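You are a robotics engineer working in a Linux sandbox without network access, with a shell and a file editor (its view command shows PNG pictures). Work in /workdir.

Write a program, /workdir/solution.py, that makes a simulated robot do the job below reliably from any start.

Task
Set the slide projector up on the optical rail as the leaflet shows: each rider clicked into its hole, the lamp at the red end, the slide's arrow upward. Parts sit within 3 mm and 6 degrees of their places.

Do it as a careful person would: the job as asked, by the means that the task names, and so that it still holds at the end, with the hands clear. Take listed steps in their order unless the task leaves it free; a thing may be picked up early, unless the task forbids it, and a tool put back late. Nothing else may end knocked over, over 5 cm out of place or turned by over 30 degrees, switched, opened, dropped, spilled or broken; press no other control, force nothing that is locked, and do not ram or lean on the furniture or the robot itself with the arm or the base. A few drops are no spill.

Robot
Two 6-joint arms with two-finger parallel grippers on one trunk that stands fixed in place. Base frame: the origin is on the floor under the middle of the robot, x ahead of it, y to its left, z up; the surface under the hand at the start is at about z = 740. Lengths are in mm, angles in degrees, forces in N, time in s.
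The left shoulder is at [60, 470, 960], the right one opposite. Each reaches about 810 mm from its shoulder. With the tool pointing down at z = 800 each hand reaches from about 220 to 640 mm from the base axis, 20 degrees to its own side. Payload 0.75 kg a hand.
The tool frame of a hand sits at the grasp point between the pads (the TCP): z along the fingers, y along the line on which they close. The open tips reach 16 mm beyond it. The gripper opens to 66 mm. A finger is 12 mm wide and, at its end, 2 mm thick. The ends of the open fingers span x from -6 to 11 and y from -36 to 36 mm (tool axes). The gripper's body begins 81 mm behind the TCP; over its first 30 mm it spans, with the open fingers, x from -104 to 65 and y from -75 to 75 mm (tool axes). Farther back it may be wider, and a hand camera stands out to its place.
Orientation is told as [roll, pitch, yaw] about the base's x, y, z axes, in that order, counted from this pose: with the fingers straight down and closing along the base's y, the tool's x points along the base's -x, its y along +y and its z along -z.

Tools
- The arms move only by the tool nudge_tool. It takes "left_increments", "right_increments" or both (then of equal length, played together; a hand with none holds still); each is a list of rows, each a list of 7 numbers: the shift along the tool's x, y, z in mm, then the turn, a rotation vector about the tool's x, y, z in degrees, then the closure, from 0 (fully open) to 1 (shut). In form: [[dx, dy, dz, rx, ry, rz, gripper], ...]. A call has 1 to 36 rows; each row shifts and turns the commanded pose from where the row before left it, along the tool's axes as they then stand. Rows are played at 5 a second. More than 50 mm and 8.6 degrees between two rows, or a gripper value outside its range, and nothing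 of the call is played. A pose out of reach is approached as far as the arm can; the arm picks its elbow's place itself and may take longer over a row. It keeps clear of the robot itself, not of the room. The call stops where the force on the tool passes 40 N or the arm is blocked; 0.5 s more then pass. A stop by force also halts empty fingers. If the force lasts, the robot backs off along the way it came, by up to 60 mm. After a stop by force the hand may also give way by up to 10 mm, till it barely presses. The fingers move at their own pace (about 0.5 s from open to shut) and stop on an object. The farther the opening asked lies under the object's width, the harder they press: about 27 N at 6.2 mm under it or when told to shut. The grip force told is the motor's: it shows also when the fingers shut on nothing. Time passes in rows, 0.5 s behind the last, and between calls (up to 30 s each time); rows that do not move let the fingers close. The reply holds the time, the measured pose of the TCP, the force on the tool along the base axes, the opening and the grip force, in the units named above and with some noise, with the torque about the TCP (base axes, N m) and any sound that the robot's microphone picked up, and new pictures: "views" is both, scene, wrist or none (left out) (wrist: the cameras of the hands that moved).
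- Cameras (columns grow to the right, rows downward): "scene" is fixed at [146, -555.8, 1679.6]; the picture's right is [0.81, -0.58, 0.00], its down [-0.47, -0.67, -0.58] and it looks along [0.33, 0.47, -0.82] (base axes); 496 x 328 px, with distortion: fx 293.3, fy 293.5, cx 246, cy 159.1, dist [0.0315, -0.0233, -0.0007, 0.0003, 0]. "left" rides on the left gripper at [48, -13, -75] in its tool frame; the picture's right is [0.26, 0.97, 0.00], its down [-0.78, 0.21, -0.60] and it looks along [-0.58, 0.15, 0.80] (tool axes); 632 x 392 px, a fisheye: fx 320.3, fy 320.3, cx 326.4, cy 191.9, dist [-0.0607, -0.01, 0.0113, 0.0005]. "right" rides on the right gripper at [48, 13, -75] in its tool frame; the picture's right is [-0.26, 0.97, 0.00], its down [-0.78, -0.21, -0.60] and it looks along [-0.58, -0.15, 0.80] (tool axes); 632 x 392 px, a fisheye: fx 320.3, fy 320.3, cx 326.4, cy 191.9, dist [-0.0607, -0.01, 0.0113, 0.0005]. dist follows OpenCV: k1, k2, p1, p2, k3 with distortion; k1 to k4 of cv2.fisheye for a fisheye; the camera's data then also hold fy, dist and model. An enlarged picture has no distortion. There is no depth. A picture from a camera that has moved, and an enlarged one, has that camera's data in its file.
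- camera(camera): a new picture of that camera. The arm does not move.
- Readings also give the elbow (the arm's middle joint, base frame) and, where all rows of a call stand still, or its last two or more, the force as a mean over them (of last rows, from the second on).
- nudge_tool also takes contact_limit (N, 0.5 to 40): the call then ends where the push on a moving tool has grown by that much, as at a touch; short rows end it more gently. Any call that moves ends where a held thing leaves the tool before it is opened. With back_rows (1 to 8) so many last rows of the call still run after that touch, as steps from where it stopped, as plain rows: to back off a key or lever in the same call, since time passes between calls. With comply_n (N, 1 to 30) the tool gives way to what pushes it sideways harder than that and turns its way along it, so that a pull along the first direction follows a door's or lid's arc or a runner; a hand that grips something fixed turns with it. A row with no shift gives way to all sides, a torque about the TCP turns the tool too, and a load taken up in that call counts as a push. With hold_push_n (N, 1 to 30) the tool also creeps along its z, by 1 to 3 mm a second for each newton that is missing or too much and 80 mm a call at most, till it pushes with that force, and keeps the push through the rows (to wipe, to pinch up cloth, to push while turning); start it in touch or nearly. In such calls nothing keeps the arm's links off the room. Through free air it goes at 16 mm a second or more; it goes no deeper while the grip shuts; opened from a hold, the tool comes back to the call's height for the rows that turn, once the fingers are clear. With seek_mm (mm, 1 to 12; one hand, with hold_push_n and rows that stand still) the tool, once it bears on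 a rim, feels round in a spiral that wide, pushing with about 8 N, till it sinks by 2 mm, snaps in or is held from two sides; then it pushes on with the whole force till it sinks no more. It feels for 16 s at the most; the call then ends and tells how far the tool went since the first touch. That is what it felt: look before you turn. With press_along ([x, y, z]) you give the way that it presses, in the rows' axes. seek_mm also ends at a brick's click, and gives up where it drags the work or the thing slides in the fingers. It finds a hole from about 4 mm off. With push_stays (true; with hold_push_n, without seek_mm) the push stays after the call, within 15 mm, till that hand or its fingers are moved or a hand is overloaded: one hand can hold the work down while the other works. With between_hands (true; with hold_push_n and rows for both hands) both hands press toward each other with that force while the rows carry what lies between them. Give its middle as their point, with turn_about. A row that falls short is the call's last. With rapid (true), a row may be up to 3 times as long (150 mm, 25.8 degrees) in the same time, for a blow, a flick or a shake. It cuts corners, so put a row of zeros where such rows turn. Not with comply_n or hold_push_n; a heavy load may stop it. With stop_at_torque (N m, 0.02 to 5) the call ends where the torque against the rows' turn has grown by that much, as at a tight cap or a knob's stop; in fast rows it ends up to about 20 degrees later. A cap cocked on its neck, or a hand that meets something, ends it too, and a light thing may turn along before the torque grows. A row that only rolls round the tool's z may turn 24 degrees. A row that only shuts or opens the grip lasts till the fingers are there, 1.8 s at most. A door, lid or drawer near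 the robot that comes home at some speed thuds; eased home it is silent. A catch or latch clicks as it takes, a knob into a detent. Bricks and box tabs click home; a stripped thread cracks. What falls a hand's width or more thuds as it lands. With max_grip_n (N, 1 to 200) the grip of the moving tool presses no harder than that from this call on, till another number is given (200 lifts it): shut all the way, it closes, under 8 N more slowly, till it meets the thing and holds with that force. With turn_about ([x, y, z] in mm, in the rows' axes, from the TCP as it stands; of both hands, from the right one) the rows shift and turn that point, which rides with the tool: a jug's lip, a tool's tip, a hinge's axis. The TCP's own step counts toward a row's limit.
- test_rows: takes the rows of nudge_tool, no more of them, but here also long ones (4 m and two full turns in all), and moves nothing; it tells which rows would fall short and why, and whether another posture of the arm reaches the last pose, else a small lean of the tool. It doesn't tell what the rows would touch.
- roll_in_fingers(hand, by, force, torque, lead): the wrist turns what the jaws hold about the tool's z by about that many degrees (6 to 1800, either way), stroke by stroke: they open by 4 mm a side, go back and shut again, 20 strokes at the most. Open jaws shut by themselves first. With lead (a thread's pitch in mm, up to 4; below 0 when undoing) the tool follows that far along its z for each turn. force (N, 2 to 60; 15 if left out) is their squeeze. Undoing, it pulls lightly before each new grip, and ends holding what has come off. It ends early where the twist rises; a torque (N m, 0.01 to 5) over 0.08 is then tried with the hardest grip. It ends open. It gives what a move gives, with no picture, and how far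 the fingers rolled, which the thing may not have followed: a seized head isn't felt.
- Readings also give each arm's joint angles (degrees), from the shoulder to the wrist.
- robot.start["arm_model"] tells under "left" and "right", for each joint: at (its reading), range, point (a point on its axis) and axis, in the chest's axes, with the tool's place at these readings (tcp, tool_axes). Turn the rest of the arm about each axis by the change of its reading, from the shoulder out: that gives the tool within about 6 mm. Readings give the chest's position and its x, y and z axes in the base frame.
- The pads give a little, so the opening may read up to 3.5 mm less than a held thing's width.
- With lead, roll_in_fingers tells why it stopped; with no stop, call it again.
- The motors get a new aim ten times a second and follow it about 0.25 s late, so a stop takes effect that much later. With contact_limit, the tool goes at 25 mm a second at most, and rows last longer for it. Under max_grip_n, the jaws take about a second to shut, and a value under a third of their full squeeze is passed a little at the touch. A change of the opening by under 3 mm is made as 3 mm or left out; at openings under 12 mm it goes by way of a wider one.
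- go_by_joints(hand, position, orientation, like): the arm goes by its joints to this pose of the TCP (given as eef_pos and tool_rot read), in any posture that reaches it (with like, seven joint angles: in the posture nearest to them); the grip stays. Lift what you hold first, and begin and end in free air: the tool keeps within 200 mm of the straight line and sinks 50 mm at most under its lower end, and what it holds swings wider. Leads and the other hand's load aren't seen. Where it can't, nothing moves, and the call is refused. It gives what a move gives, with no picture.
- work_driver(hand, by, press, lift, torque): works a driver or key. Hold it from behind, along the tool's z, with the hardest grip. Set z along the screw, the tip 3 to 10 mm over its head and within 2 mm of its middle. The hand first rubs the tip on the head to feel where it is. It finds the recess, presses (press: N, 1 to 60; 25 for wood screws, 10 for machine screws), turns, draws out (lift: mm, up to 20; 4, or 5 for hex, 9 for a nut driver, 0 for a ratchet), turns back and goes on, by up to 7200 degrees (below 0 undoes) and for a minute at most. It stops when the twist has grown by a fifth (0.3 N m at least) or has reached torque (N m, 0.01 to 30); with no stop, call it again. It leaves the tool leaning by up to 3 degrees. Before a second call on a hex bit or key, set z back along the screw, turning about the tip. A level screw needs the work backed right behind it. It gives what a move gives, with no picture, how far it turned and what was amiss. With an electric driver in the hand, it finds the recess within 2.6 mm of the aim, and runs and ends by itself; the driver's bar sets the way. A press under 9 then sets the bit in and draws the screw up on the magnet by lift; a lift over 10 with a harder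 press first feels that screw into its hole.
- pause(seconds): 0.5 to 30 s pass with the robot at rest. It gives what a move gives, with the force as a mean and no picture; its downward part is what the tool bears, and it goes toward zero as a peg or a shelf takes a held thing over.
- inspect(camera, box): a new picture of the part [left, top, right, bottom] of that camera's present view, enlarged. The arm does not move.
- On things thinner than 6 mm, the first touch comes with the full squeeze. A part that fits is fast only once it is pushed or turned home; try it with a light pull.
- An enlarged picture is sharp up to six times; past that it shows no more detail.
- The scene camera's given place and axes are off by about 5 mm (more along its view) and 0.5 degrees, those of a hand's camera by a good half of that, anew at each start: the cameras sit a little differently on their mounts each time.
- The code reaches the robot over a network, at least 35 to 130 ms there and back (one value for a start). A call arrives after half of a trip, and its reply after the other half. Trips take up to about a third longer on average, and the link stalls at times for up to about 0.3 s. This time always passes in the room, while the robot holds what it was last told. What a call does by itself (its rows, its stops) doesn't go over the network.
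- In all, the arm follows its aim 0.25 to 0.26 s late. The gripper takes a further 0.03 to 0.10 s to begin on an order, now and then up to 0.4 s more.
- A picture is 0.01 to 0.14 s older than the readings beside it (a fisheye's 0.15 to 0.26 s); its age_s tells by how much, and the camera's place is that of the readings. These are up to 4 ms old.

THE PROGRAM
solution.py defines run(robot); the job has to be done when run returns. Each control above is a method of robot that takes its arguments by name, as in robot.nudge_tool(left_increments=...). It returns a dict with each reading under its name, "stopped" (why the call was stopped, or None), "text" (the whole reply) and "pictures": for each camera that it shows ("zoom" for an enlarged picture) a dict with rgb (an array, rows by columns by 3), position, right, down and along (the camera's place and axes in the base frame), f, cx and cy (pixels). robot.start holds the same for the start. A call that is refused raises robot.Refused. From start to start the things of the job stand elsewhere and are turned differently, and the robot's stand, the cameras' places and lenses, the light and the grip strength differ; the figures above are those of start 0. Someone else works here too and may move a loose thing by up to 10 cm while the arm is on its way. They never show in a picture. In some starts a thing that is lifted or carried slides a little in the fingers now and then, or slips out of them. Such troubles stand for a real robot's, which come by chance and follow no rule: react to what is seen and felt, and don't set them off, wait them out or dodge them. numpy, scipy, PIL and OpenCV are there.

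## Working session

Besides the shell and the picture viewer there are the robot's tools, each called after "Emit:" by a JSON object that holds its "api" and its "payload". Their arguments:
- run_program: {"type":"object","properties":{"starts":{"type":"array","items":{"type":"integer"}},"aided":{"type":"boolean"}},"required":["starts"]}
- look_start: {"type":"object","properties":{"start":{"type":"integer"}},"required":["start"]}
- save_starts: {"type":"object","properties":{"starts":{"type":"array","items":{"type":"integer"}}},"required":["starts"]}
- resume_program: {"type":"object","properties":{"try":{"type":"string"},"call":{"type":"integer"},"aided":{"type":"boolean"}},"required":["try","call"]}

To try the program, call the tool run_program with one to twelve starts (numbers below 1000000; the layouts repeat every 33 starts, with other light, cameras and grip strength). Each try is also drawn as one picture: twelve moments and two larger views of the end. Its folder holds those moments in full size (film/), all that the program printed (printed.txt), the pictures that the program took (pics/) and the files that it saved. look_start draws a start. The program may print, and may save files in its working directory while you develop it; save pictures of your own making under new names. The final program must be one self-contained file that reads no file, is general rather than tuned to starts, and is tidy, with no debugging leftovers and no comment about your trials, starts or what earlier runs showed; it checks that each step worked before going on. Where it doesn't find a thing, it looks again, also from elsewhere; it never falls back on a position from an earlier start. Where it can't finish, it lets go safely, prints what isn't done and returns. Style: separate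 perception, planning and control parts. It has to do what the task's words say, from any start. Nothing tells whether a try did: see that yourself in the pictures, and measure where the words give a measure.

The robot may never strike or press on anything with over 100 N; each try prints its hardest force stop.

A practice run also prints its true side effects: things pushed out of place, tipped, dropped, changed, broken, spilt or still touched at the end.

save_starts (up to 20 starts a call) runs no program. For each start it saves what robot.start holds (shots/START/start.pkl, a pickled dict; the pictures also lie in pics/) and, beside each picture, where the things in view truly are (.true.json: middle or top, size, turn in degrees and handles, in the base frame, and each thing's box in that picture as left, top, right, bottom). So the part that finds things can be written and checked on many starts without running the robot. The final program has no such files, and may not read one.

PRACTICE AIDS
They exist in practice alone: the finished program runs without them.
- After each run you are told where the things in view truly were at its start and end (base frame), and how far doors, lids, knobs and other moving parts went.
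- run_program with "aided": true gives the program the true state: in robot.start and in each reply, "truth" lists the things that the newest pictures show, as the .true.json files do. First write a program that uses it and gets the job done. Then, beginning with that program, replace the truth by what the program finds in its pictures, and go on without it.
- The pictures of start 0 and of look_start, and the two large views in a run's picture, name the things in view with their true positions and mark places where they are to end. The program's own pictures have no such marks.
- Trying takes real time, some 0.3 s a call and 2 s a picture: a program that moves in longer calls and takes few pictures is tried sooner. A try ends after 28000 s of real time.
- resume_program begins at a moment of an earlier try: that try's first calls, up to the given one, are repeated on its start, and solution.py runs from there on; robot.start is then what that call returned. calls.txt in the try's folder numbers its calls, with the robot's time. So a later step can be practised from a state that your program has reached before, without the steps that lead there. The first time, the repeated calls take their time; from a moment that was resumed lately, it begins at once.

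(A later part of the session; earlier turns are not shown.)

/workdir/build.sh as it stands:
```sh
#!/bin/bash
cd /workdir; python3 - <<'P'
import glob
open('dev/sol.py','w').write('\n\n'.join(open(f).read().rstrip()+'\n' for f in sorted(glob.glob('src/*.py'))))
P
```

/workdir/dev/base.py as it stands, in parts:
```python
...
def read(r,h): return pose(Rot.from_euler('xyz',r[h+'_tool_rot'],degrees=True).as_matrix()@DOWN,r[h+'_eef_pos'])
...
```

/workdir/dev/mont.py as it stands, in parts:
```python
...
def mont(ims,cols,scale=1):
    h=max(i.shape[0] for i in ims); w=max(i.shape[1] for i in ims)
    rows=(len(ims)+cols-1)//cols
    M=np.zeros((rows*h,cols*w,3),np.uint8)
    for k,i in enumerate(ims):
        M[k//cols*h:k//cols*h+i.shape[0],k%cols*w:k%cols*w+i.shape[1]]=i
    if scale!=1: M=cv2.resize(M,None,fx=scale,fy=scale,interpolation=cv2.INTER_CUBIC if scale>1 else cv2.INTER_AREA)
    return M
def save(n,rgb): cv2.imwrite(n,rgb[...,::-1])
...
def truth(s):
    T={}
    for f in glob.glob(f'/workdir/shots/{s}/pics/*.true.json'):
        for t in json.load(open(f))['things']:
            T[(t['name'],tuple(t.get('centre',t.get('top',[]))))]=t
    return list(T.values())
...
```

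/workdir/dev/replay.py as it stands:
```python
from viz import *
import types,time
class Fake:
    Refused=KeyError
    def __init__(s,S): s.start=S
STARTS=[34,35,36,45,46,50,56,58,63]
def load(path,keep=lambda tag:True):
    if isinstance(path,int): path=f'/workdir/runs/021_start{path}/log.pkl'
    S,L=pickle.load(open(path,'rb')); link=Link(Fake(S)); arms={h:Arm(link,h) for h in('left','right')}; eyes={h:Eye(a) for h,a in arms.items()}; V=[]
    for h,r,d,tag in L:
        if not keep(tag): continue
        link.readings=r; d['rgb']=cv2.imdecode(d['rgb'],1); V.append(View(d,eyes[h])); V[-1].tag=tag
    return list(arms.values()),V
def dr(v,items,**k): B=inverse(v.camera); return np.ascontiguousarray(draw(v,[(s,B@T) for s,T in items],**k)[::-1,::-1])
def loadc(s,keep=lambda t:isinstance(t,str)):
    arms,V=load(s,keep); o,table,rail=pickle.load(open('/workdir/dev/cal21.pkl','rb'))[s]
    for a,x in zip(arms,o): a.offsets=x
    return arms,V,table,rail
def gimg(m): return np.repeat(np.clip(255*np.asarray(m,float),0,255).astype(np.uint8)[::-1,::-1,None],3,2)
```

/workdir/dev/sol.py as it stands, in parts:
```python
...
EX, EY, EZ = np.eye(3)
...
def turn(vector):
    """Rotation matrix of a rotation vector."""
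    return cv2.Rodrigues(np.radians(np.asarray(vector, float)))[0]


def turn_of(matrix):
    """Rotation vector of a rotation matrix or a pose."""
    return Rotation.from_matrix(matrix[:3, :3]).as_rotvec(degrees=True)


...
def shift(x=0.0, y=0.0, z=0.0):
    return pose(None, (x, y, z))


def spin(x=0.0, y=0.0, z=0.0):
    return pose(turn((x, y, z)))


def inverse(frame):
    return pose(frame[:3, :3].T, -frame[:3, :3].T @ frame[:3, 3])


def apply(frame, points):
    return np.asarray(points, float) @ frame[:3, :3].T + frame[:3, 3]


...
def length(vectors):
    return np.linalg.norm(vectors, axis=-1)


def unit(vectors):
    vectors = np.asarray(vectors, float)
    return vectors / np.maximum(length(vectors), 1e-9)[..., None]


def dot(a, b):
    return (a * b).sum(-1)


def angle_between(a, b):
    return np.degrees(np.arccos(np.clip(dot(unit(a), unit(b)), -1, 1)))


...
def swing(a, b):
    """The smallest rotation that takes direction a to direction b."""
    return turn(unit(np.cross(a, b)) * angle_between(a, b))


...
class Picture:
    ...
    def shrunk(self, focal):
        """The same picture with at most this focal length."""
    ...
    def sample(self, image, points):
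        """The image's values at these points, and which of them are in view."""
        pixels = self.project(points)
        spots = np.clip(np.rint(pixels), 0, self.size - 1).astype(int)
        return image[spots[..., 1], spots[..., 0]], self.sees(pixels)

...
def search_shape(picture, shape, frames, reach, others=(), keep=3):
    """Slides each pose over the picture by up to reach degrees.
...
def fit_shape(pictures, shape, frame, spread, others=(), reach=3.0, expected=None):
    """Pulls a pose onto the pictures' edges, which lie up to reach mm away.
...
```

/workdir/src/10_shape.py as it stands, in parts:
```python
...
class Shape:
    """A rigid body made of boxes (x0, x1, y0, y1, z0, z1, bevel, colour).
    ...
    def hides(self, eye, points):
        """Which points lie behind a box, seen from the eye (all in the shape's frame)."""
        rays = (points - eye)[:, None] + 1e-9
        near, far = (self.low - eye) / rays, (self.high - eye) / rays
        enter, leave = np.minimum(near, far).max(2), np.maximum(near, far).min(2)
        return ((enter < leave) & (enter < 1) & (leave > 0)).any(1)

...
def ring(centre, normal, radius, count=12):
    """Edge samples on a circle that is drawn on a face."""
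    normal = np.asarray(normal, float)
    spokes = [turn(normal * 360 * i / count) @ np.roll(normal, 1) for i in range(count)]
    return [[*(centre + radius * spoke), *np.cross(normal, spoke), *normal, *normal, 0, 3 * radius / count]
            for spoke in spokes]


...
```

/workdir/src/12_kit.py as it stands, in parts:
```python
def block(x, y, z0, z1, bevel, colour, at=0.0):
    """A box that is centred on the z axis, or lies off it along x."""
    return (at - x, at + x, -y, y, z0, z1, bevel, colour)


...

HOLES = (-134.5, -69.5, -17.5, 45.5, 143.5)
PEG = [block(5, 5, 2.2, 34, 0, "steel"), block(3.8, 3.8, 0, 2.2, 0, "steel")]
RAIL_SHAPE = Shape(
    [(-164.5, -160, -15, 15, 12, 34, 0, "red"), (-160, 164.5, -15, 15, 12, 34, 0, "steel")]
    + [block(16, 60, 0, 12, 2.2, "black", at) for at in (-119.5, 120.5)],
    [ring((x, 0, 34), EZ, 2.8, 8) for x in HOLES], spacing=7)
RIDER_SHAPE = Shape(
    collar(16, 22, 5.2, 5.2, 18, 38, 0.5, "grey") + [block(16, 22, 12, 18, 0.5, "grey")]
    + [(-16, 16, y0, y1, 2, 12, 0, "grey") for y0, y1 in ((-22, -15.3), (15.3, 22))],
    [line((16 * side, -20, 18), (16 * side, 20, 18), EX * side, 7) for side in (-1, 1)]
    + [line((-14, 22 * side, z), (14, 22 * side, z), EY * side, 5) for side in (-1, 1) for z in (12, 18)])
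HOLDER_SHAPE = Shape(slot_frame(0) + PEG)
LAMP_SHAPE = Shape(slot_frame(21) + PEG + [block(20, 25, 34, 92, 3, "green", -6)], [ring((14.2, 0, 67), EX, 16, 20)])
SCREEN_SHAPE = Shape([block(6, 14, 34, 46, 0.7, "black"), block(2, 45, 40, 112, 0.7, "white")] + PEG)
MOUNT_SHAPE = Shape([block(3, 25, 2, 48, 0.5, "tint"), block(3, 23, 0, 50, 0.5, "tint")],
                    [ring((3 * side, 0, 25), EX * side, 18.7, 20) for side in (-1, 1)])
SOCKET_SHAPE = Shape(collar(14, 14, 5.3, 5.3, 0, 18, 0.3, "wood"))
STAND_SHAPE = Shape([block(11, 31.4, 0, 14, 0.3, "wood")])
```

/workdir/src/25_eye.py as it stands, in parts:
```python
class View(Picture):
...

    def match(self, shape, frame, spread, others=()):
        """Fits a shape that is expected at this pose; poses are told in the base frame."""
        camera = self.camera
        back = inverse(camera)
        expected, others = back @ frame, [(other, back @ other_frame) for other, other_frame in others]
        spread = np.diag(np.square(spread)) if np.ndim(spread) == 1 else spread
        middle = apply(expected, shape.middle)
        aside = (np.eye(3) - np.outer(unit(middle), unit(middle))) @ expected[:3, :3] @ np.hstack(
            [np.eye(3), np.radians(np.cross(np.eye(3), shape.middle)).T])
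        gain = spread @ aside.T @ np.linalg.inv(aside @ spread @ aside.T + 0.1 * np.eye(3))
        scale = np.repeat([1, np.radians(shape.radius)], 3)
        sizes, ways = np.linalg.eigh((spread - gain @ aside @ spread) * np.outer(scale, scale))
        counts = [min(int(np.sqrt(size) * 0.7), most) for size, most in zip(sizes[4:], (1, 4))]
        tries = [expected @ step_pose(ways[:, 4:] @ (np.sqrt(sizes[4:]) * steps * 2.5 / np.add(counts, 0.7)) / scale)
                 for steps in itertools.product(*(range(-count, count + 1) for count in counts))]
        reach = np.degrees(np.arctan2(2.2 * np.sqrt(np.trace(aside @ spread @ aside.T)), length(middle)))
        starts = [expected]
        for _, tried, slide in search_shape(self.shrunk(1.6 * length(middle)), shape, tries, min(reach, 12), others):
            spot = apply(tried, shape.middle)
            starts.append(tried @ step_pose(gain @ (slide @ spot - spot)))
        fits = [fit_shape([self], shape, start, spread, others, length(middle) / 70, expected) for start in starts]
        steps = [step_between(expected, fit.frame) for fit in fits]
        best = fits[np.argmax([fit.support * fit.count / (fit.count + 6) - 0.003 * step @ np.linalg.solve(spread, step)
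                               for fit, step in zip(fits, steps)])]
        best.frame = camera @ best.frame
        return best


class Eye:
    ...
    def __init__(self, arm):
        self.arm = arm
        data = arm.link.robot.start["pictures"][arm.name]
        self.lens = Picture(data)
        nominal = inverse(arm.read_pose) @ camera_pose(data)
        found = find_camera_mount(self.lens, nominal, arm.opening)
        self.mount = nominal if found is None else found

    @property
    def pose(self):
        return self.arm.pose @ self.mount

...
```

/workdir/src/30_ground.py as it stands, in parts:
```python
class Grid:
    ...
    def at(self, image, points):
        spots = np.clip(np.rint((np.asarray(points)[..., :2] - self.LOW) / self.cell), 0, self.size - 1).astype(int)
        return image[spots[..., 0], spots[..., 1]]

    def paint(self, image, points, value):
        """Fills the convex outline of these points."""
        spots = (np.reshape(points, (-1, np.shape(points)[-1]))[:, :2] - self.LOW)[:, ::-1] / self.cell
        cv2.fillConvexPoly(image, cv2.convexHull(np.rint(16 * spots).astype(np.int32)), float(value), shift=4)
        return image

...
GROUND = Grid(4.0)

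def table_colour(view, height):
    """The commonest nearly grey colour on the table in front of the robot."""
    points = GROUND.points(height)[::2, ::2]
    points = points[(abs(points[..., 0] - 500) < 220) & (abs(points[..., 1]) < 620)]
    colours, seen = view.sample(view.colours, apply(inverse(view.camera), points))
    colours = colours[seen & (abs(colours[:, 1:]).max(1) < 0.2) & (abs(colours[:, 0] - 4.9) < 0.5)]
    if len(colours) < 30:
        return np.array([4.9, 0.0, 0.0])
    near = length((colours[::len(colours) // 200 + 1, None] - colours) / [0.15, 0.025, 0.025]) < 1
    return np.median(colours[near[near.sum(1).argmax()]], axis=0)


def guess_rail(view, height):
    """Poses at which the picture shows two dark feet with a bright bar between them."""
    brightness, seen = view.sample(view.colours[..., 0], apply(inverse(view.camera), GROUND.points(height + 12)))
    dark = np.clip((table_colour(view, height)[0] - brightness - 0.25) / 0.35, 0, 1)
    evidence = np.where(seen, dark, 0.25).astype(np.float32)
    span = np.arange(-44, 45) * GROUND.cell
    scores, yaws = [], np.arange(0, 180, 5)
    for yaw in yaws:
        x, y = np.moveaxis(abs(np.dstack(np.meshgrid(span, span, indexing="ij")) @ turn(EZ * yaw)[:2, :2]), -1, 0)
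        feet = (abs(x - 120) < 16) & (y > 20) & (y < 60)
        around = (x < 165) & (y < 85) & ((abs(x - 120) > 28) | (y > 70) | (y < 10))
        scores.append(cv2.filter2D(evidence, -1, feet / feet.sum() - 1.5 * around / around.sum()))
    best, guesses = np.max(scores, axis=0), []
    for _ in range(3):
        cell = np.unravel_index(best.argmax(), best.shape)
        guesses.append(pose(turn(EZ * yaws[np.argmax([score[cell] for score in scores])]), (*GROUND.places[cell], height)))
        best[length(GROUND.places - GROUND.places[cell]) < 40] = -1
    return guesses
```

View /workdir/tmp/a.png

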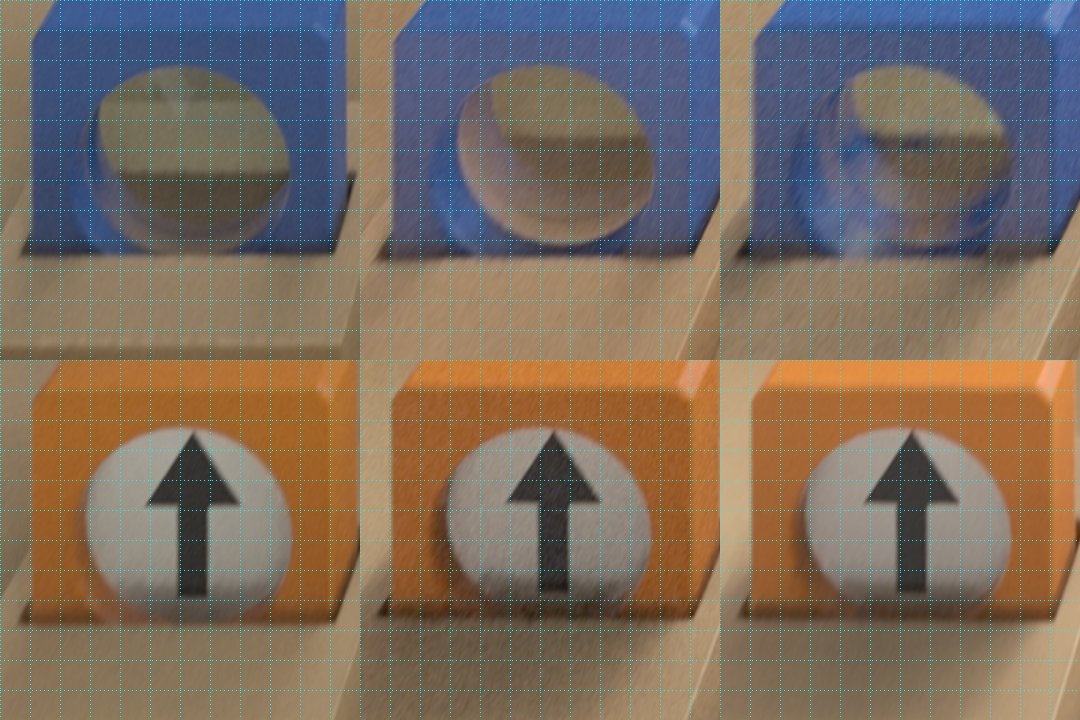

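```bash
cd /workdir && python3 - <<'E'
p='src/12_kit.py'; s=open(p).read()
a=s.index('MOUNT_SHAPE = '); b=s.index('SOCKET_SHAPE')
s=s[:a]+s[b:]
s=s.replace('''HOLES = (''','''def mount_shape(colour):
    return Shape([block(3, 25, 2, 48, 0.5, colour), block(3, 23, 0, 50, 0.5, colour)],
                 [ring((3 * side, 0, 25), EX * side, 18.7, 20) for side in (-1, 1)])


HOLES = (''')
s+='''

class Kind:
    """A sort of part.

    entry is how far it slides from its first touch to its seat, sides are the directions in which
    it can lie stably, twins the turns that leave it the same, and each pinch is the axis across
    which the fingers close, the point between the pads, the width there and a cost.
    """

    def __init__(self, name, shape, colour, entry, sides, twins, pinches, fixture=None):
        self.name, self.shape, self.colour, self.entry = name, shape, colour, entry
        self.sides, self.twins, self.pinches, self.fixture = sides, twins, pinches, fixture


def mount_kind(name, colour, turns):
    return Kind(name, mount_shape(colour), colour, 34, [EX], [a @ b for a in turns for b in HALF_TURNS],
                [(EY, (0, 0, 43), 50, 0)], STAND_SHAPE)


HALF_TURNS = [spin(), spin(z=180)]
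MOUNT_TURNS = [shift(z=25) @ spin(x=angle) @ shift(z=-25) for angle in (0, 90, 180, 270)]
RAIL = Kind("rail", RAIL_SHAPE, "red", 0, [], [spin()], [(EY, (x, 0, 22), 30, abs(x) / 40) for x in range(-80, 81, 40)])
RIDER = Kind("rider", RIDER_SHAPE, "grey", 12, [-EZ, EX, EY, EZ], HALF_TURNS,
             [(EY, (0, 0, 26), 44, 0), (EX, (0, 0, 27), 32, 0.2)])
LAMP = Kind("lamp", LAMP_SHAPE, "green", 20, [-EX, EZ], [spin()],
            [(EY, (-6, 0, 70), 50, 0), (EY, (-6, 0, 55), 50, 0.2), (EX, (-6, 0, 84), 40, 0.6)])
HOLDER = Kind("holder", HOLDER_SHAPE, "black", 20, [EX], HALF_TURNS,
              [(EX, (0, 0, 39), 14, 0), (EY, (0, 0, 27), 10, 1), (EY, (0, 0, 55), 60, 1.5)], SOCKET_SHAPE)
SCREEN = Kind("screen", SCREEN_SHAPE, "white", 20, [EX], HALF_TURNS,
              [(EX, (0, 0, 90), 4, 0), (EY, (0, 0, 27), 10, 1)], SOCKET_SHAPE)
FILTER = mount_kind("yellow filter", "yellow", MOUNT_TURNS)
CONDENSER = mount_kind("blue lens", "blue", MOUNT_TURNS)
SLIDE = mount_kind("slide", "orange", MOUNT_TURNS[:1])
OBJECTIVE = mount_kind("red lens", "red", MOUNT_TURNS)
'''
open(p,'w').write(s)

p='src/25_eye.py'; s=open(p).read()
s=s.replace('''        self.mount = nominal if found is None else found
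''','''        self.mount = nominal if found is None else found
        self.grey = np.array([5.0, 0.0, 0.0])
''')
s=s.replace('''    def match(self, shape''','''    def colours_at(self, points):
        """The colours at these points (base frame), counted from the table's, and which are in view."""
        colours, seen = self.sample(self.colours, apply(inverse(self.camera), points))
        return colours - self.eye.grey, seen

    def match(self, shape''')
open(p,'w').write(s)

p='src/30_ground.py'; s=open(p).read()
a=s.index('def table_colour'); b=s.index('def guess_rail')
s=s[:a]+'''# Colours as log brightness, red over green and green over blue, counted from the table's: middle and tolerance.
COLOURS = {
    "table": ((-0.05, 0, 0), (0.4, 0.022, 0.03)),
    "wood": ((-0.1, 0.23, 0.33), (0.5, 0.1, 0.14)),
    "grey": ((-0.4, 0.055, 0), (0.5, 0.05, 0.08)),
    "black": ((-1.4, 0.05, 0), (0.7, 0.15, 0.2)),
    "white": ((0.25, 0.06, 0.045), (0.45, 0.04, 0.04)),
    "green": ((-0.9, -0.5, 0.17), (0.8, 0.35, 0.15)),
    "blue": ((-0.7, -0.25, -0.5), (0.5, 0.35, 0.3)),
    "yellow": ((-0.3, 0.27, 1.3), (0.7, 0.14, 0.65)),
    "orange": ((-0.4, 0.66, 0.85), (0.6, 0.22, 0.42)),
    "red": ((-0.6, 0.9, 0.1), (0.7, 0.5, 0.25)),
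}


def likeness(colours, name):
    """Near 1 where the colours are of this name, near 0 elsewhere."""
    middle, tolerance = COLOURS[name]
    return 1 / (1 + (((colours - middle) / tolerance) ** 6).sum(-1))


def table_colour(views, height):
    """The commonest nearly grey colour on the table in front of the robot."""
    points = GROUND.points(height)[::4, ::4]
    points = points[(abs(points[..., 0] - 500) < 220) & (abs(points[..., 1]) < 620)]
    samples = [view.sample(view.colours, apply(inverse(view.camera), points)) for view in views]
    colours = np.vstack([colours[seen & (abs(colours[:, 1:]).max(1) < 0.2) & (abs(colours[:, 0] - 5) < 0.45)]
                         for colours, seen in samples] + [views[0].eye.grey])
    near = length((colours[::len(colours) // 200 + 1, None] - colours) / [0.2, 0.025, 0.025]) < 1
    return np.median(colours[near[near.sum(1).argmax()]], axis=0)


'''+s[b:]
s=s.replace('''    brightness, seen = view.sample(view.colours[..., 0], apply(inverse(view.camera), GROUND.points(height + 12)))
    dark = np.clip((table_colour(view, height)[0] - brightness - 0.25) / 0.35, 0, 1)
    evidence = np.where(seen, dark, 0.25).astype(np.float32)''','''    colours, seen = view.colours_at(GROUND.points(height + 12))
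    evidence = np.where(seen, np.clip((-colours[..., 0] - 0.25) / 0.35, 0, 1), 0.25).astype(np.float32)''')
s+='''

def outlines(mask):
    """The outlines of a mask's patches, the largest first, as places on the table."""
    contours = cv2.findContours(mask.astype(np.uint8), cv2.RETR_EXTERNAL, cv2.CHAIN_APPROX_SIMPLE)[0]
    return [GROUND.LOW + GROUND.cell * contour[:, 0, ::-1] for contour in sorted(contours, key=cv2.contourArea)[::-1]]


def opened(mask, width):
    """The mask without the details that are narrower than this."""
    kernel = np.ones((int(width / GROUND.cell) | 1,) * 2, np.uint8)
    return cv2.morphologyEx(mask.astype(np.uint8), cv2.MORPH_OPEN, kernel)


def depth_in(mask):
    return GROUND.cell * cv2.distanceTransform(mask.astype(np.uint8), cv2.DIST_L2, 5)


class Ground:
    """The table top as overviews show it: where it ends, its boards, and the large things that stand on it."""

    BOARD = 9.0

    def __init__(self, views, table):
        self.table = table
        points, layers = GROUND.points(table + 4), []
        for view in views:
            colours, seen = view.colours_at(points)
            steep = unit(view.camera[:3, 3] - points)[..., 2] > 0.5
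            layers.append(np.ma.array(colours, mask=np.dstack([~(seen & steep)] * 3), dtype=np.float32))
        colours = np.ma.median(np.ma.stack(layers), axis=0).filled(-9)
        bare = opened(likeness(colours, "table") > 0.5, 12)
        self.top = GROUND.paint(np.zeros_like(bare), np.vstack(outlines(opened(bare, 50))), 1) > 0
        wood = (likeness(colours, "wood") > 0.5) & self.top
        self.boards = np.zeros_like(bare)
        for outline in outlines(opened(wood, 12)):
            box = cv2.minAreaRect(outline.astype(np.float32))
            if min(box[1]) > 80:
                GROUND.paint(self.boards, cv2.boxPoints(box), 1)
        self.plain = (bare | wood) & self.top & (abs(colours[..., 0]) < 0.3)
        behind_edge = np.maximum.accumulate(self.top, axis=0) | ~self.top.any(0)
        self.strange = opened(behind_edge & (bare + self.boards == 0), 85)
        self.heights = (table + self.BOARD * self.boards).astype(np.float32)
'''
open(p,'w').write(s)

open('src/35_find.py','w').write('''def propose(views, kind, ground, taken):
    """Places that show a patch of the part's colour and size, the likeliest first."""
    allowed = (depth_in(~ground.top) < 15) & (depth_in(ground.strange) < 45)
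    free = np.ones(GROUND.size, np.uint8)
    for shape, frame in taken:
        for box in shape.corners:
            GROUND.paint(free, apply(frame, box), 0)
    free = depth_in(free) > 8
    width = kind.shape.radius / 3.2 / GROUND.cell
    heights, scores = ground.table + np.array([12, 12 + 0.55 * kind.shape.high[:, 2].max()]), []
    for height in heights:
        points, votes, weights = GROUND.points(height), 0, 0.02
        for view in views:
            colours, seen = view.colours_at(points)
            weight = seen * np.maximum(unit(view.camera[:3, 3] - points)[..., 2], 0) ** 4
            votes, weights = votes + weight * likeness(colours, kind.colour), weights + weight
        evidence = votes / weights * free
        scores.append(cv2.GaussianBlur(evidence, (0, 0), width) - 1.5 * cv2.GaussianBlur(evidence, (0, 0), 3 * width))
    best = np.max(scores, axis=0) * allowed * free
    while best.max() > 0.02:
        cell = np.unravel_index(best.argmax(), best.shape)
        yield np.array([*GROUND.places[cell], heights[np.argmax([score[cell] for score in scores])], best.max()])
        best[length(GROUND.places - GROUND.places[cell]) < 1.1 * kind.shape.radius] = 0


def lay(shape, rotation, place, floor):
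    """The pose of a shape that is turned so, with its middle over the place, resting on the floor."""
    frame = pose(rotation, np.r_[place[:2], 0] - rotation @ shape.middle)
    return shift(z=floor - apply(frame, shape.corners)[..., 2].min()) @ frame


def face_down(side):
    """A rotation that turns this side of a part downward."""
    return turn(180 * EX) if side[2] > 0.5 else swing(side, -EZ)


def fixtures(kind, frame):
    """The wooden socket or stand that a loose part is in, if it stands upright."""
    return [(kind.fixture, frame)] if kind.fixture and frame[2, 2] > 0.98 else []


def colour_share(view, kind, frame, others=()):
    """How much of the part's surface in view has the colour that it should have."""
    points, names = kind.shape.skin
    points = apply(frame, points[names == kind.colour])
    colours, seen = view.colours_at(points)
    for shape, shape_frame in [(kind.shape, frame), *others]:
        back = inverse(shape_frame)
        seen &= ~shape.hides(apply(back, view.camera[:3, 3]), apply(back, points))
    return likeness(colours[seen], kind.colour).sum() / (seen.sum() + 1)


def arrow_up(view, frame):
    """The slide's pose, turned by quarters so that its z axis follows the arrow."""
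    def brightness(turned):
        face = np.sign(apply(inverse(turned), view.camera[:3, 3])[0])
        marks = [(face, y, z) for y, z in ((-4.5, 29), (4.5, 29), (0, 33), (0, 19))]
        return view.colours_at(apply(turned, marks))[0][:, 0].mean()

    return min((frame @ quarter for quarter in MOUNT_TURNS), key=brightness)


def recognise(view, kind, place, floor, others=()):
    """Finds a part that lies near this place in any attitude. Gives its fits, the best first."""
    shape, camera = kind.shape, view.camera
    back, distance = inverse(camera), length(place - camera[:3, 3])
    small = view.shrunk(1.3 * distance)
    tries = [lay(shape, turn(EZ * yaw) @ face_down(side), place, floor)
             for side in (-EZ, EZ, -EX, EY, EX, -EY)[:6 if len(kind.twins) == 1 else 4] for yaw in range(0, 360, 10)]
    nods = [np.zeros(3), 5 * EZ, -5 * EZ] + [turn(EZ * way) @ (11 * EX) for way in range(0, 360, 60)]
    for reach, keep in ((0.6 * shape.radius + 10, 16), (6, 8), (6, 6)):
        found = []
        for _, tried, slide in search_shape(small, shape, back @ tries, np.degrees(reach / distance), keep=4 * keep):
            frame, ray = camera @ tried, camera[:3, :3] @ slide @ apply(tried, shape.middle)
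            middle = camera[:3, 3] + ray * (apply(frame, shape.middle)[2] - camera[2, 3]) / ray[2]
            if all(length(turn_of(inverse(rival) @ frame @ twin)) > 7 for rival, _ in found for twin in kind.twins):
                found.append((frame, middle))
        tries = [lay(shape, turn(nod) @ frame[:3, :3], middle, floor) for frame, middle in found[:keep] for nod in nods]
    fits = []
    for frame in tries[::len(nods)]:
        hiding = [(other, back @ other_frame) for other, other_frame in [*others, *fixtures(kind, frame)]]
        fit = fit_shape([view], shape, back @ frame, [8, 8, 8, 8, 8, 8], hiding, reach=5)
        fit.frame = camera @ fit.frame
        fit.share = colour_share(view, kind, fit.frame, others)
        fit.support *= min(1, 0.5 + 2 * fit.share) * fit.count / (fit.count + 5)
        fits.append(fit)
    return sorted(fits, key=lambda fit: -fit.support)
''')
E
./build.sh; cd dev; cat >> replay.py <<'E'
KINDS={'lamp':LAMP,'holder':HOLDER,'screen':SCREEN,'filter':FILTER,'blue':CONDENSER,'slide':SLIDE,'red':OBJECTIVE,'rider':RIDER,'rail':RAIL}
def kind_of(t): return next((k for n,k in KINDS.items() if n in t['name']),None)
def loadg(s,keep=lambda t:isinstance(t,str)):
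    arms,V,table,rail=loadc(s,keep)
    for e in {v.eye for v in V}: e.grey=table_colour([v for v in V if v.eye is e and v.tag=='lookout'],table)
    return arms,V,table,rail
E
cat > t18.py <<'E'
from replay import *
ims=[]
for s in STARTS:
    arms,V,table,rail=loadg(s); t0=time.time(); G=Ground(V,table); T=truth(s%33); print(s,round(time.time()-t0,1))
    im=np.dstack([gimg(G.top*.3+G.strange*.7)[...,0],gimg(G.top*.3+G.plain*.3)[...,0],gimg(G.top*.3+G.boards*.6)[...,0]]); ims.append(im)
    for n,k in KINDS.items():
        if k is RAIL: continue
        C=np.array([t['centre'][:2] for t in T if kind_of(t) is k]).reshape(-1,2); t0=time.time()
        P=list(itertools.islice(propose(V,k,G,[(RAIL_SHAPE,rail)]),len(C)+2))
        print('  ',n,*['%.2f(%d)'%(p[3],min(length(C-p[:2]),default=-1)) for p in P],end=';')
    print(round(time.time()-t0,1))
save('../tmp/a.png',mont(ims,3,1))
E
python3 t18.py
```

```text
34 0.6
   lamp 0.33(30) 0.09(661) 0.04(48);   holder 0.24(317) 0.24(13) 0.19(18) 0.18(14) 0.14(323);   screen 0.25(415) 0.17(13) 0.16(614);   filter 0.25(6) 0.15(33);   blue 0.20(5) 0.14(1165) 0.06(1125);   slide 0.18(5) 0.03(35);   red 0.16(-1) 0.04(-1);   rider 0.28(7) 0.23(183) 0.21(24) 0.13(283) 0.12(189) 0.11(250) 0.11(339);1.2
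35 0.5
   lamp 0.19(3) 0.10(642) 0.04(62);   holder 0.23(15) 0.22(15) 0.18(11) 0.18(288) 0.13(343);   screen 0.21(11) 0.18(627) 0.14(92);   filter 0.22(5) 0.09(35) 0.08(42);   blue 0.20(6) 0.18(1164) 0.12(1264);   slide 0.20(7) 0.09(34);   red 0.16(-1) 0.05(-1);   rider 0.34(11) 0.23(325) 0.21(7) 0.13(347) 0.11(317) 0.11(521) 0.11(277);1.2
36 0.5
   lamp 0.31(9) 0.17(70) 0.11(531);   holder 0.24(235) 0.23(13) 0.21(286) 0.20(10) 0.16(10);   screen 0.19(16) 0.18(918) 0.16(575);   filter 0.23(6) 0.09(43) 0.05(34);   blue 0.20(6) 0.17(1140) 0.04(1104);   slide 0.17(6) 0.04(35);   red 0.17(4) 0.04(39) 0.04(255);   rider 0.35(13) 0.33(6) 0.26(5) 0.25(312) 0.22(24) 0.14(336) 0.13(213);1.2
45 0.5
   lamp 0.25(22) 0.10(257) 0.03(152);   holder 0.22(7) 0.21(5) 0.18(6) 0.18(351) 0.17(127);   screen 0.20(18) 0.18(628) 0.15(356);   filter 0.22(8) 0.12(45) 0.05(30);   blue 0.20(12) 0.16(1174) 0.08(1134);   slide 0.18(5) 0.10(32);   red 0.16(10) 0.05(458) 0.04(47);   rider 0.32(14) 0.28(9) 0.24(212) 0.15(247) 0.15(254) 0.13(22) 0.12(249);1.1
46 0.5
   lamp 0.38(12) 0.10(544) 0.03(439);   holder 0.23(5) 0.23(8) 0.19(3) 0.17(351) 0.16(344);   screen 0.35(16) 0.26(96) 0.23(339);   filter 0.25(11) 0.06(51) 0.03(410);   blue 0.30(34) 0.22(1451) 0.20(12);   slide 0.20(17) 0.11(24);   red 0.20(14) 0.05(51) 0.05(26);   rider 0.28(5) 0.28(12) 0.24(249) 0.23(14) 0.17(13) 0.16(234) 0.13(251);1.2
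50 0.4
   lamp 0.16(35) 0.10(530) 0.03(431);   holder 0.23(8) 0.20(13) 0.19(12) 0.17(344) 0.13(45);   screen 0.18(28) 0.18(357) 0.15(618);   filter 0.26(10) 0.14(42) 0.04(414);   blue 0.19(15) 0.16(1126) 0.06(1250);   slide 0.18(5) 0.10(35);   red 0.16(13) 0.04(297) 0.03(466);   rider 0.35(3) 0.29(4) 0.24(301) 0.16(92) 0.14(299) 0.12(233) 0.12(208);1.2
56 0.5
   lamp 0.37(20) 0.20(76) 0.10(345);   holder 0.24(10) 0.21(141) 0.18(9) 0.18(5) 0.17(188);   screen 0.17(26) 0.13(578) 0.09(106);   filter 0.26(18) 0.15(54) 0.05(23);   blue 0.20(16) 0.16(1138) 0.08(1102);   slide 0.16(14) 0.06(27) 0.02(52);   red 0.15(14) 0.05(51) 0.03(263);   rider 0.33(14) 0.33(9) 0.20(18) 0.16(335) 0.11(342) 0.10(261) 0.09(319);1.2
58 0.5
   lamp 0.25(23) 0.10(566) 0.03(481);   holder 0.25(7) 0.20(6) 0.18(5) 0.17(168) 0.13(269);   screen 0.20(624) 0.18(24) 0.10(103);   filter 0.26(7) 0.14(44) 0.03(31);   blue 0.18(11) 0.17(1142) 0.08(1102);   slide 0.18(15) 0.09(25);   red 0.15(13) 0.05(403) 0.04(27);   rider 0.38(8) 0.33(2) 0.24(243) 0.15(13) 0.13(324) 0.13(247) 0.11(282);1.2
63 0.5
   lamp 0.26(7) 0.14(59) 0.09(646);   holder 0.23(7) 0.21(313) 0.18(4) 0.17(3) 0.16(139);   screen 0.18(633) 0.17(396) 0.16(24);   filter 0.24(9) 0.13(45);   blue 0.17(14) 0.15(1172) 0.09(1132);   slide 0.17(15) 0.07(25);   red 0.17(13) 0.04(27) 0.03(300);   rider 0.37(2) 0.29(14) 0.24(211) 0.14(287) 0.13(199) 0.12(34) 0.12(241);1.1
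```

View /workdir/tmp/a.png

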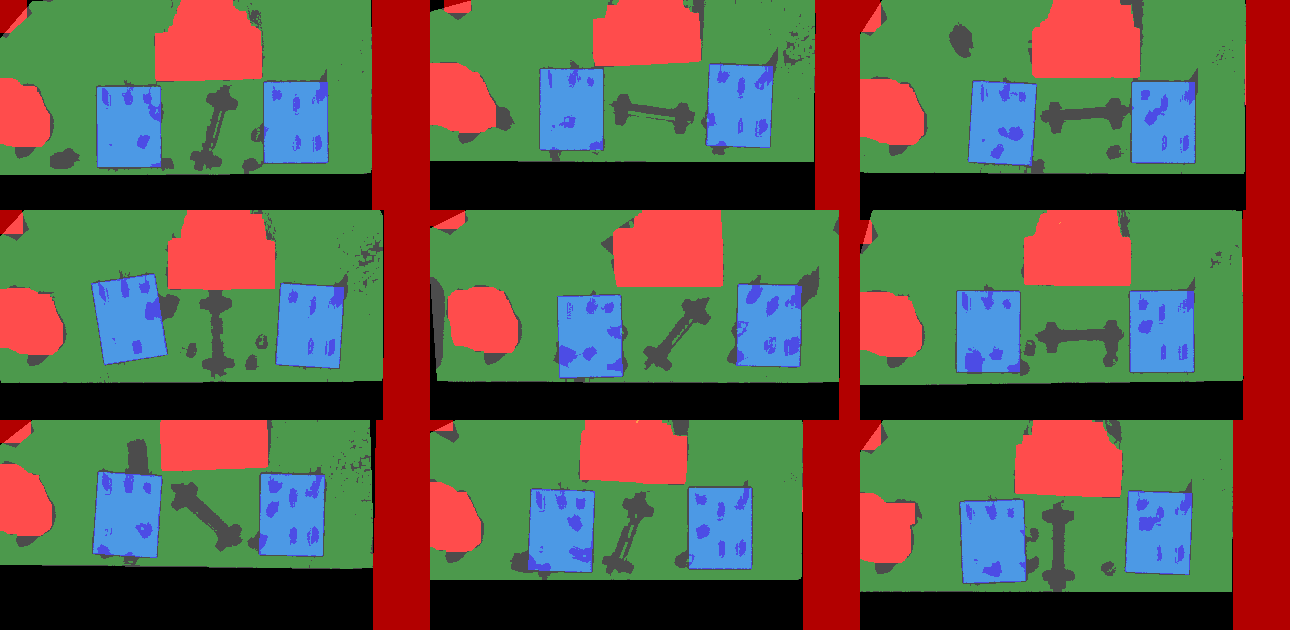

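```bash
cd /workdir && python3 - <<'E'
p='src/35_find.py'; s=open(p).read()
b=s.index('def lay(')
s='''def propose(views, kind, ground, taken):
    """Places that show a patch of the part's colour and size, the likeliest first."""
    clear = ground.top & (ground.strange == 0)
    free = np.ones(GROUND.size, np.uint8)
    for shape, frame in taken:
        for box in shape.corners:
            GROUND.paint(free, apply(frame, box), 0)
    free, backdrop = depth_in(free) > 10, np.where(depth_in(clear) > 6, 1, 0.15)
    width = kind.shape.radius / 3.2 / GROUND.cell
    heights, scores = ground.table + np.array([15, 12 + 0.55 * kind.shape.high[:, 2].max()]), []
    for height in heights:
        points, votes, weights = GROUND.points(height), 0, 0.05
        for view in views:
            colours, seen = view.colours_at(points)
            rays = unit(view.camera[:3, 3] - points)
            telling = GROUND.at(backdrop, points - rays * (height - ground.table) / rays[..., 2:])
            weight = seen * rays[..., 2] ** 4 * np.sqrt(telling)
            votes += weight * np.sqrt(telling) * likeness(colours, kind.colour) * (1 - likeness(colours, "table"))
            weights += weight
        evidence = votes / weights * free
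        scores.append(cv2.GaussianBlur(evidence, (0, 0), width) - 1.2 * cv2.GaussianBlur(evidence, (0, 0), 3 * width))
    best = np.max(scores, axis=0) * free * (depth_in(~clear) < 50)
    while best.max() > 0.02:
        cell = np.unravel_index(best.argmax(), best.shape)
        yield np.array([*GROUND.places[cell], heights[np.argmax([score[cell] for score in scores])], best.max()])
        best[length(GROUND.places - GROUND.places[cell]) < 1.1 * kind.shape.radius] = 0


'''+s[b:]
open(p,'w').write(s)
p='src/30_ground.py'; s=open(p).read()
s=s.replace('"grey": ((-0.4, 0.055, 0), (0.5, 0.05, 0.08))','"grey": ((-0.4, 0.05, 0), (0.5, 0.05, 0.08))').replace('(0.4, 0.022, 0.03)','(0.35, 0.02, 0.03)')
s=s.replace('''    return 1 / (1 + (((colours - middle) / tolerance) ** 6).sum(-1))''','''    squares = np.square((colours - middle) / tolerance)
    return 1 / (1 + dot(squares, np.square(squares)))''')
open(p,'w').write(s)
E
./build.sh; cd dev; sed -i 's/^save.*//' t18.py; python3 t18.py
```

```text
34 0.4
   lamp 0.41(30) 0.08(48) 0.04(655);   holder 0.27(13) 0.26(317) 0.23(18) 0.22(14) 0.16(42);   screen 0.32(417) 0.22(903) 0.21(9);   filter 0.30(6) 0.19(33) 0.04(46);   blue 0.41(1161) 0.28(1121) 0.22(5);   slide 0.20(5) 0.05(35) 0.02(137);   red 0.23(-1) 0.08(-1);   rider 0.31(17) 0.31(320) 0.31(21) 0.29(13) 0.23(17) 0.23(24) 0.20(11);0.9
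35 0.5
   lamp 0.27(3) 0.05(642) 0.04(67);   holder 0.27(15) 0.27(15) 0.24(296) 0.22(11) 0.17(41);   screen 0.25(8) 0.18(88) 0.13(650);   filter 0.26(1) 0.13(41) 0.10(39);   blue 0.43(1160) 0.23(6) 0.22(1120);   slide 0.22(7) 0.11(34) 0.02(134);   red 0.23(-1) 0.11(-1);   rider 0.31(12) 0.29(7) 0.22(11) 0.19(3) 0.15(275) 0.14(299) 0.13(3);0.9
36 0.5
   lamp 0.40(6) 0.25(70) 0.05(531);   holder 0.27(235) 0.27(13) 0.24(286) 0.24(10) 0.20(6);   screen 0.25(922) 0.23(12) 0.20(590);   filter 0.28(6) 0.12(43) 0.10(34);   blue 0.44(1136) 0.22(6) 0.22(1096);   slide 0.20(6) 0.06(35);   red 0.24(4) 0.10(39) 0.06(344);   rider 0.35(9) 0.31(11) 0.28(6) 0.26(7) 0.23(3) 0.21(26) 0.16(27);0.9
45 0.5
   lamp 0.32(22) 0.06(67) 0.04(257);   holder 0.25(7) 0.25(5) 0.22(124) 0.22(6) 0.18(256);   screen 0.25(14) 0.20(954) 0.18(639);   filter 0.26(8) 0.16(45) 0.10(30);   blue 0.42(1170) 0.29(1130) 0.23(12);   slide 0.21(5) 0.13(32) 0.02(143);   red 0.23(10) 0.10(47) 0.06(28);   rider 0.36(18) 0.27(9) 0.23(11) 0.21(5) 0.17(163) 0.17(11) 0.15(25);0.8
46 0.4
   lamp 0.45(12) 0.05(544);   holder 0.28(5) 0.26(5) 0.23(3) 0.20(54) 0.16(192);   screen 0.44(16) 0.35(96) 0.21(691);   filter 0.30(11) 0.09(51) 0.07(29);   blue 0.46(1181) 0.33(31) 0.27(1452);   slide 0.23(17) 0.14(24) 0.03(140);   red 0.27(14) 0.11(26) 0.10(51);   rider 0.40(14) 0.39(16) 0.27(9) 0.21(7) 0.18(1) 0.17(23) 0.15(232);0.9
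50 0.5
   lamp 0.21(31) 0.05(530) 0.03(429);   holder 0.26(8) 0.24(10) 0.22(12) 0.18(45) 0.15(51);   screen 0.23(24) 0.20(882) 0.19(969);   filter 0.31(10) 0.17(42) 0.08(36);   blue 0.43(1146) 0.27(1106) 0.21(15);   slide 0.20(5) 0.11(35) 0.02(143);   red 0.23(13) 0.08(383) 0.07(400);   rider 0.33(8) 0.28(21) 0.26(7) 0.25(11) 0.24(17) 0.20(92) 0.20(5);0.9
56 0.5
   lamp 0.45(23) 0.23(80) 0.08(48);   holder 0.29(10) 0.25(140) 0.22(9) 0.22(8) 0.21(188);   screen 0.21(22) 0.16(588) 0.14(277);   filter 0.31(18) 0.19(54) 0.10(23);   blue 0.41(1134) 0.27(1094) 0.23(16);   slide 0.19(14) 0.08(27) 0.03(52);   red 0.21(14) 0.10(51) 0.07(30);   rider 0.36(16) 0.36(5) 0.34(3) 0.29(10) 0.16(255) 0.16(12) 0.15(225);1.0
58 0.4
   lamp 0.32(23) 0.04(566) 0.03(481);   holder 0.28(7) 0.24(6) 0.22(5) 0.19(168) 0.18(271);   screen 0.22(20) 0.15(637) 0.13(100);   filter 0.31(7) 0.17(44) 0.07(31);   blue 0.43(1138) 0.28(1098) 0.20(11);   slide 0.20(15) 0.11(25) 0.03(143);   red 0.21(13) 0.10(27) 0.08(404);   rider 0.35(3) 0.34(2) 0.31(17) 0.24(4) 0.24(12) 0.17(280) 0.17(19);0.8
63 0.4
   lamp 0.13(9) 0.05(66) 0.04(646);   holder 0.26(7) 0.22(4) 0.21(3) 0.18(139) 0.16(51);   screen 0.22(398) 0.21(20) 0.19(890);   filter 0.29(9) 0.17(45) 0.05(31);   blue 0.40(1168) 0.29(1128) 0.19(10);   slide 0.20(15) 0.09(25) 0.02(131);   red 0.23(9) 0.10(49) 0.06(31);   rider 0.35(8) 0.34(2) 0.25(14) 0.24(6) 0.18(13) 0.17(23) 0.14(148);0.9
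```

```bash
cd /workdir && python3 - <<'E'
p='src/35_find.py'; s=open(p).read()
s=s.replace('''(depth_in(~clear) < 50)
''','''(depth_in(~clear) < 50)
    if kind.fixture:
        best *= 1 + 1.5 * (depth_in(ground.boards == 0) < 20)
''')
open(p,'w').write(s)
E
./build.sh; cd dev; cat > t19.py <<'E'
from replay import *
from collections import defaultdict
ims=[]; ST=defaultdict(list)
for s in map(int,sys.argv[2:]):
    arms,V,table,rail=loadg(s,lambda t:True); G=Ground([v for v in V if isinstance(v.tag,str)],table)
    for i,v in enumerate(V):
        if isinstance(v.tag,str) or not kind_of(v.tag[0]): continue
        t,c=v.tag; k=kind_of(t); t0=time.time(); F=recognise(v,k,c,GROUND.at(G.heights,c),[(RAIL_SHAPE,rail)]); f=F[0]
        tilt=angle_between(f.frame[:3,2],EZ); e=length(apply(f.frame,k.shape.middle)-t['centre'])
        te=min(abs(angle_between((f.frame@w)[:3,2],EZ)-t['tilt']) for w in (k.twins if k is not SLIDE else FILTER.twins))
        rival=next((g.support for g in F if min(length(turn_of(inverse(f.frame)@g.frame@w)) for w in (k.twins if k is not SLIDE else FILTER.twins))>15),0)
        ST[k.name].append([f.support,rival,f.share,time.time()-t0])
        if e>14 or te>3 or f.support<.65: print(s,k.name,t['tilt'],round(tilt),round(e),[round(g.support,2) for g in F]); ims.append(cv2.resize(dr(v,[(k.shape,f.frame)],crop=400),(300,300),interpolation=cv2.INTER_AREA))
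        V[i]=None
for k,x in ST.items(): print(k,len(x),*np.percentile(x,[0,50,100],axis=0).T)
if ims: save(f'../tmp/{sys.argv[1]}.png',mont(ims[:20],5))
E
python3 t19.py a 34 35 36 45 46 > ../tmp/o1 2>&1 & python3 t19.py b 50 56 58 63 > ../tmp/o2 2>&1; wait; cat ../tmp/o1 ../tmp/o2
```

```text
34 yellow filter 0 174 6 [np.float64(0.76), np.float64(0.75), np.float64(0.71), np.float64(0.6), np.float64(0.44), np.float64(0.39)]
34 yellow filter 0 173 10 [np.float64(0.72), np.float64(0.72), np.float64(0.68), np.float64(0.63), np.float64(0.46), np.float64(0.45)]
34 red lens 0 95 5 [np.float64(0.77), np.float64(0.77), np.float64(0.64), np.float64(0.51), np.float64(0.51), np.float64(0.5)]
34 blue lens 0 174 6 [np.float64(0.73), np.float64(0.72), np.float64(0.61), np.float64(0.59), np.float64(0.55), np.float64(0.43)]
34 blue lens 0 174 7 [np.float64(0.71), np.float64(0.7), np.float64(0.63), np.float64(0.63), np.float64(0.46), np.float64(0.31)]
35 yellow filter 0 173 10 [np.float64(0.72), np.float64(0.71), np.float64(0.57), np.float64(0.55), np.float64(0.46), np.float64(0.45)]
35 red lens 0 174 5 [np.float64(0.77), np.float64(0.76), np.float64(0.65), np.float64(0.61), np.float64(0.48), np.float64(0.38)]
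35 blue lens 0 174 5 [np.float64(0.78), np.float64(0.7), np.float64(0.67), np.float64(0.55), np.float64(0.45), np.float64(0.41)]
36 red lens 0 174 7 [np.float64(0.73), np.float64(0.73), np.float64(0.52), np.float64(0.51), np.float64(0.49), np.float64(0.47)]
36 blue lens 0 85 5 [np.float64(0.77), np.float64(0.76), np.float64(0.66), np.float64(0.6), np.float64(0.48), np.float64(0.45)]
45 yellow filter 0 95 11 [np.float64(0.75), np.float64(0.74), np.float64(0.65), np.float64(0.62), np.float64(0.57), np.float64(0.46)]
45 slide 0 95 7 [np.float64(0.75), np.float64(0.75), np.float64(0.74), np.float64(0.68), np.float64(0.65), np.float64(0.65)]
45 blue lens 0 96 11 [np.float64(0.76), np.float64(0.65), np.float64(0.64), np.float64(0.52), np.float64(0.5), np.float64(0.45)]
46 yellow filter 0 177 4 [np.float64(0.71), np.float64(0.69), np.float64(0.69), np.float64(0.58), np.float64(0.57), np.float64(0.48)]
46 blue lens 0 10 6 [np.float64(0.76), np.float64(0.72), np.float64(0.72), np.float64(0.69), np.float64(0.68), np.float64(0.35)]
rider 50 [0.68 0.85 0.93] [0.   0.   0.65] [0.41 0.7  0.86] [0.4  0.44 0.51]
holder 30 [0.8  0.86 0.93] [0.   0.49 0.73] [0.81 0.96 0.98] [0.46 0.51 0.55]
yellow filter 10 [0.71 0.8  0.89] [0.   0.47 0.62] [0.6  0.69 0.91] [0.47 0.52 0.56]
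lamp 10 [0.73 0.79 0.88] [0.   0.49 0.65] [0.7  0.75 0.8 ] [0.63 0.65 0.73]
red lens 8 [0.73 0.81 0.87] [0.   0.49 0.61] [0.61 0.71 0.82] [0.5  0.51 0.57]
slide 10 [0.75 0.85 0.87] [0. 0. 0.] [0.37 0.45 0.55] [0.39 0.42 0.49]
screen 10 [0.77 0.86 0.91] [0.4  0.59 0.66] [0.75 0.97 0.99] [0.55 0.58 0.6 ]
blue lens 10 [0.71 0.77 0.87] [0.   0.53 0.69] [0.43 0.55 0.73] [0.51 0.52 0.6 ]
50 yellow filter 0 85 7 [np.float64(0.79), np.float64(0.79), np.float64(0.54), np.float64(0.53), np.float64(0.48), np.float64(0.47)]
50 yellow filter 0 173 14 [np.float64(0.71), np.float64(0.71), np.float64(0.67), np.float64(0.63)]
50 blue lens 0 173 12 [np.float64(0.71), np.float64(0.69), np.float64(0.65), np.float64(0.58), np.float64(0.4), np.float64(0.3)]
56 holder 0 1 14 [np.float64(0.89), np.float64(0.86), np.float64(0.72), np.float64(0.51), np.float64(0.47), np.float64(0.44)]
56 lamp 90 90 17 [np.float64(0.74), np.float64(0.74), np.float64(0.51), np.float64(0.45), np.float64(0.44), np.float64(0.41)]
56 lamp 90 91 15 [np.float64(0.79), np.float64(0.79), np.float64(0.79), np.float64(0.79), np.float64(0.79), np.float64(0.54)]
56 holder 0 1 15 [np.float64(0.84), np.float64(0.76), np.float64(0.75), np.float64(0.49), np.float64(0.4), np.float64(0.38)]
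56 yellow filter 0 0 14 [np.float64(0.86), np.float64(0.77), np.float64(0.76), np.float64(0.58), np.float64(0.49), np.float64(0.34)]
56 yellow filter 0 0 15 [np.float64(0.85), np.float64(0.84), np.float64(0.83), np.float64(0.82), np.float64(0.65), np.float64(0.62)]
56 red lens 0 174 15 [np.float64(0.73), np.float64(0.72), np.float64(0.64), np.float64(0.55), np.float64(0.49), np.float64(0.47)]
56 blue lens 0 174 10 [np.float64(0.72), np.float64(0.72), np.float64(0.64), np.float64(0.53), np.float64(0.48), np.float64(0.38)]
58 yellow filter 0 175 12 [np.float64(0.79), np.float64(0.79), np.float64(0.68), np.float64(0.53), np.float64(0.45), np.float64(0.38)]
58 red lens 0 174 8 [np.float64(0.78), np.float64(0.77), np.float64(0.62), np.float64(0.52), np.float64(0.48), np.float64(0.46)]
58 blue lens 0 85 8 [np.float64(0.75), np.float64(0.75), np.float64(0.64), np.float64(0.49), np.float64(0.46)]
63 yellow filter 0 95 14 [np.float64(0.69), np.float64(0.68), np.float64(0.66), np.float64(0.63), np.float64(0.55), np.float64(0.41)]
63 red lens 0 174 11 [np.float64(0.74), np.float64(0.73), np.float64(0.64), np.float64(0.53), np.float64(0.5), np.float64(0.49)]
63 red lens 0 173 11 [np.float64(0.73), np.float64(0.72), np.float64(0.71), np.float64(0.7), np.float64(0.64), np.float64(0.57)]
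rider 40 [0.77 0.86 0.93] [0.   0.   0.64] [0.46 0.69 0.91] [0.41 0.43 0.49]
holder 24 [0.8  0.86 0.9 ] [0.   0.48 0.6 ] [0.86 0.96 0.98] [0.48 0.5  0.55]
lamp 8 [0.74 0.79 0.84] [0.   0.42 0.66] [0.51 0.64 0.73] [0.62 0.68 0.71]
yellow filter 8 [0.69 0.8  0.86] [0.   0.49 0.58] [0.58 0.7  0.82] [0.49 0.5  0.52]
red lens 8 [0.73 0.8  0.88] [0.41 0.53 0.57] [0.6  0.69 0.77] [0.49 0.5  0.55]
slide 8 [0.83 0.84 0.85] [0.   0.   0.57] [0.39 0.43 0.46] [0.39 0.4  0.52]
screen 8 [0.84 0.87 0.91] [0.46 0.59 0.61] [0.53 0.91 0.99] [0.54 0.56 0.64]
blue lens 8 [0.71 0.84 0.87] [0.4  0.52 0.59] [0.46 0.54 0.61] [0.48 0.51 0.57]
```

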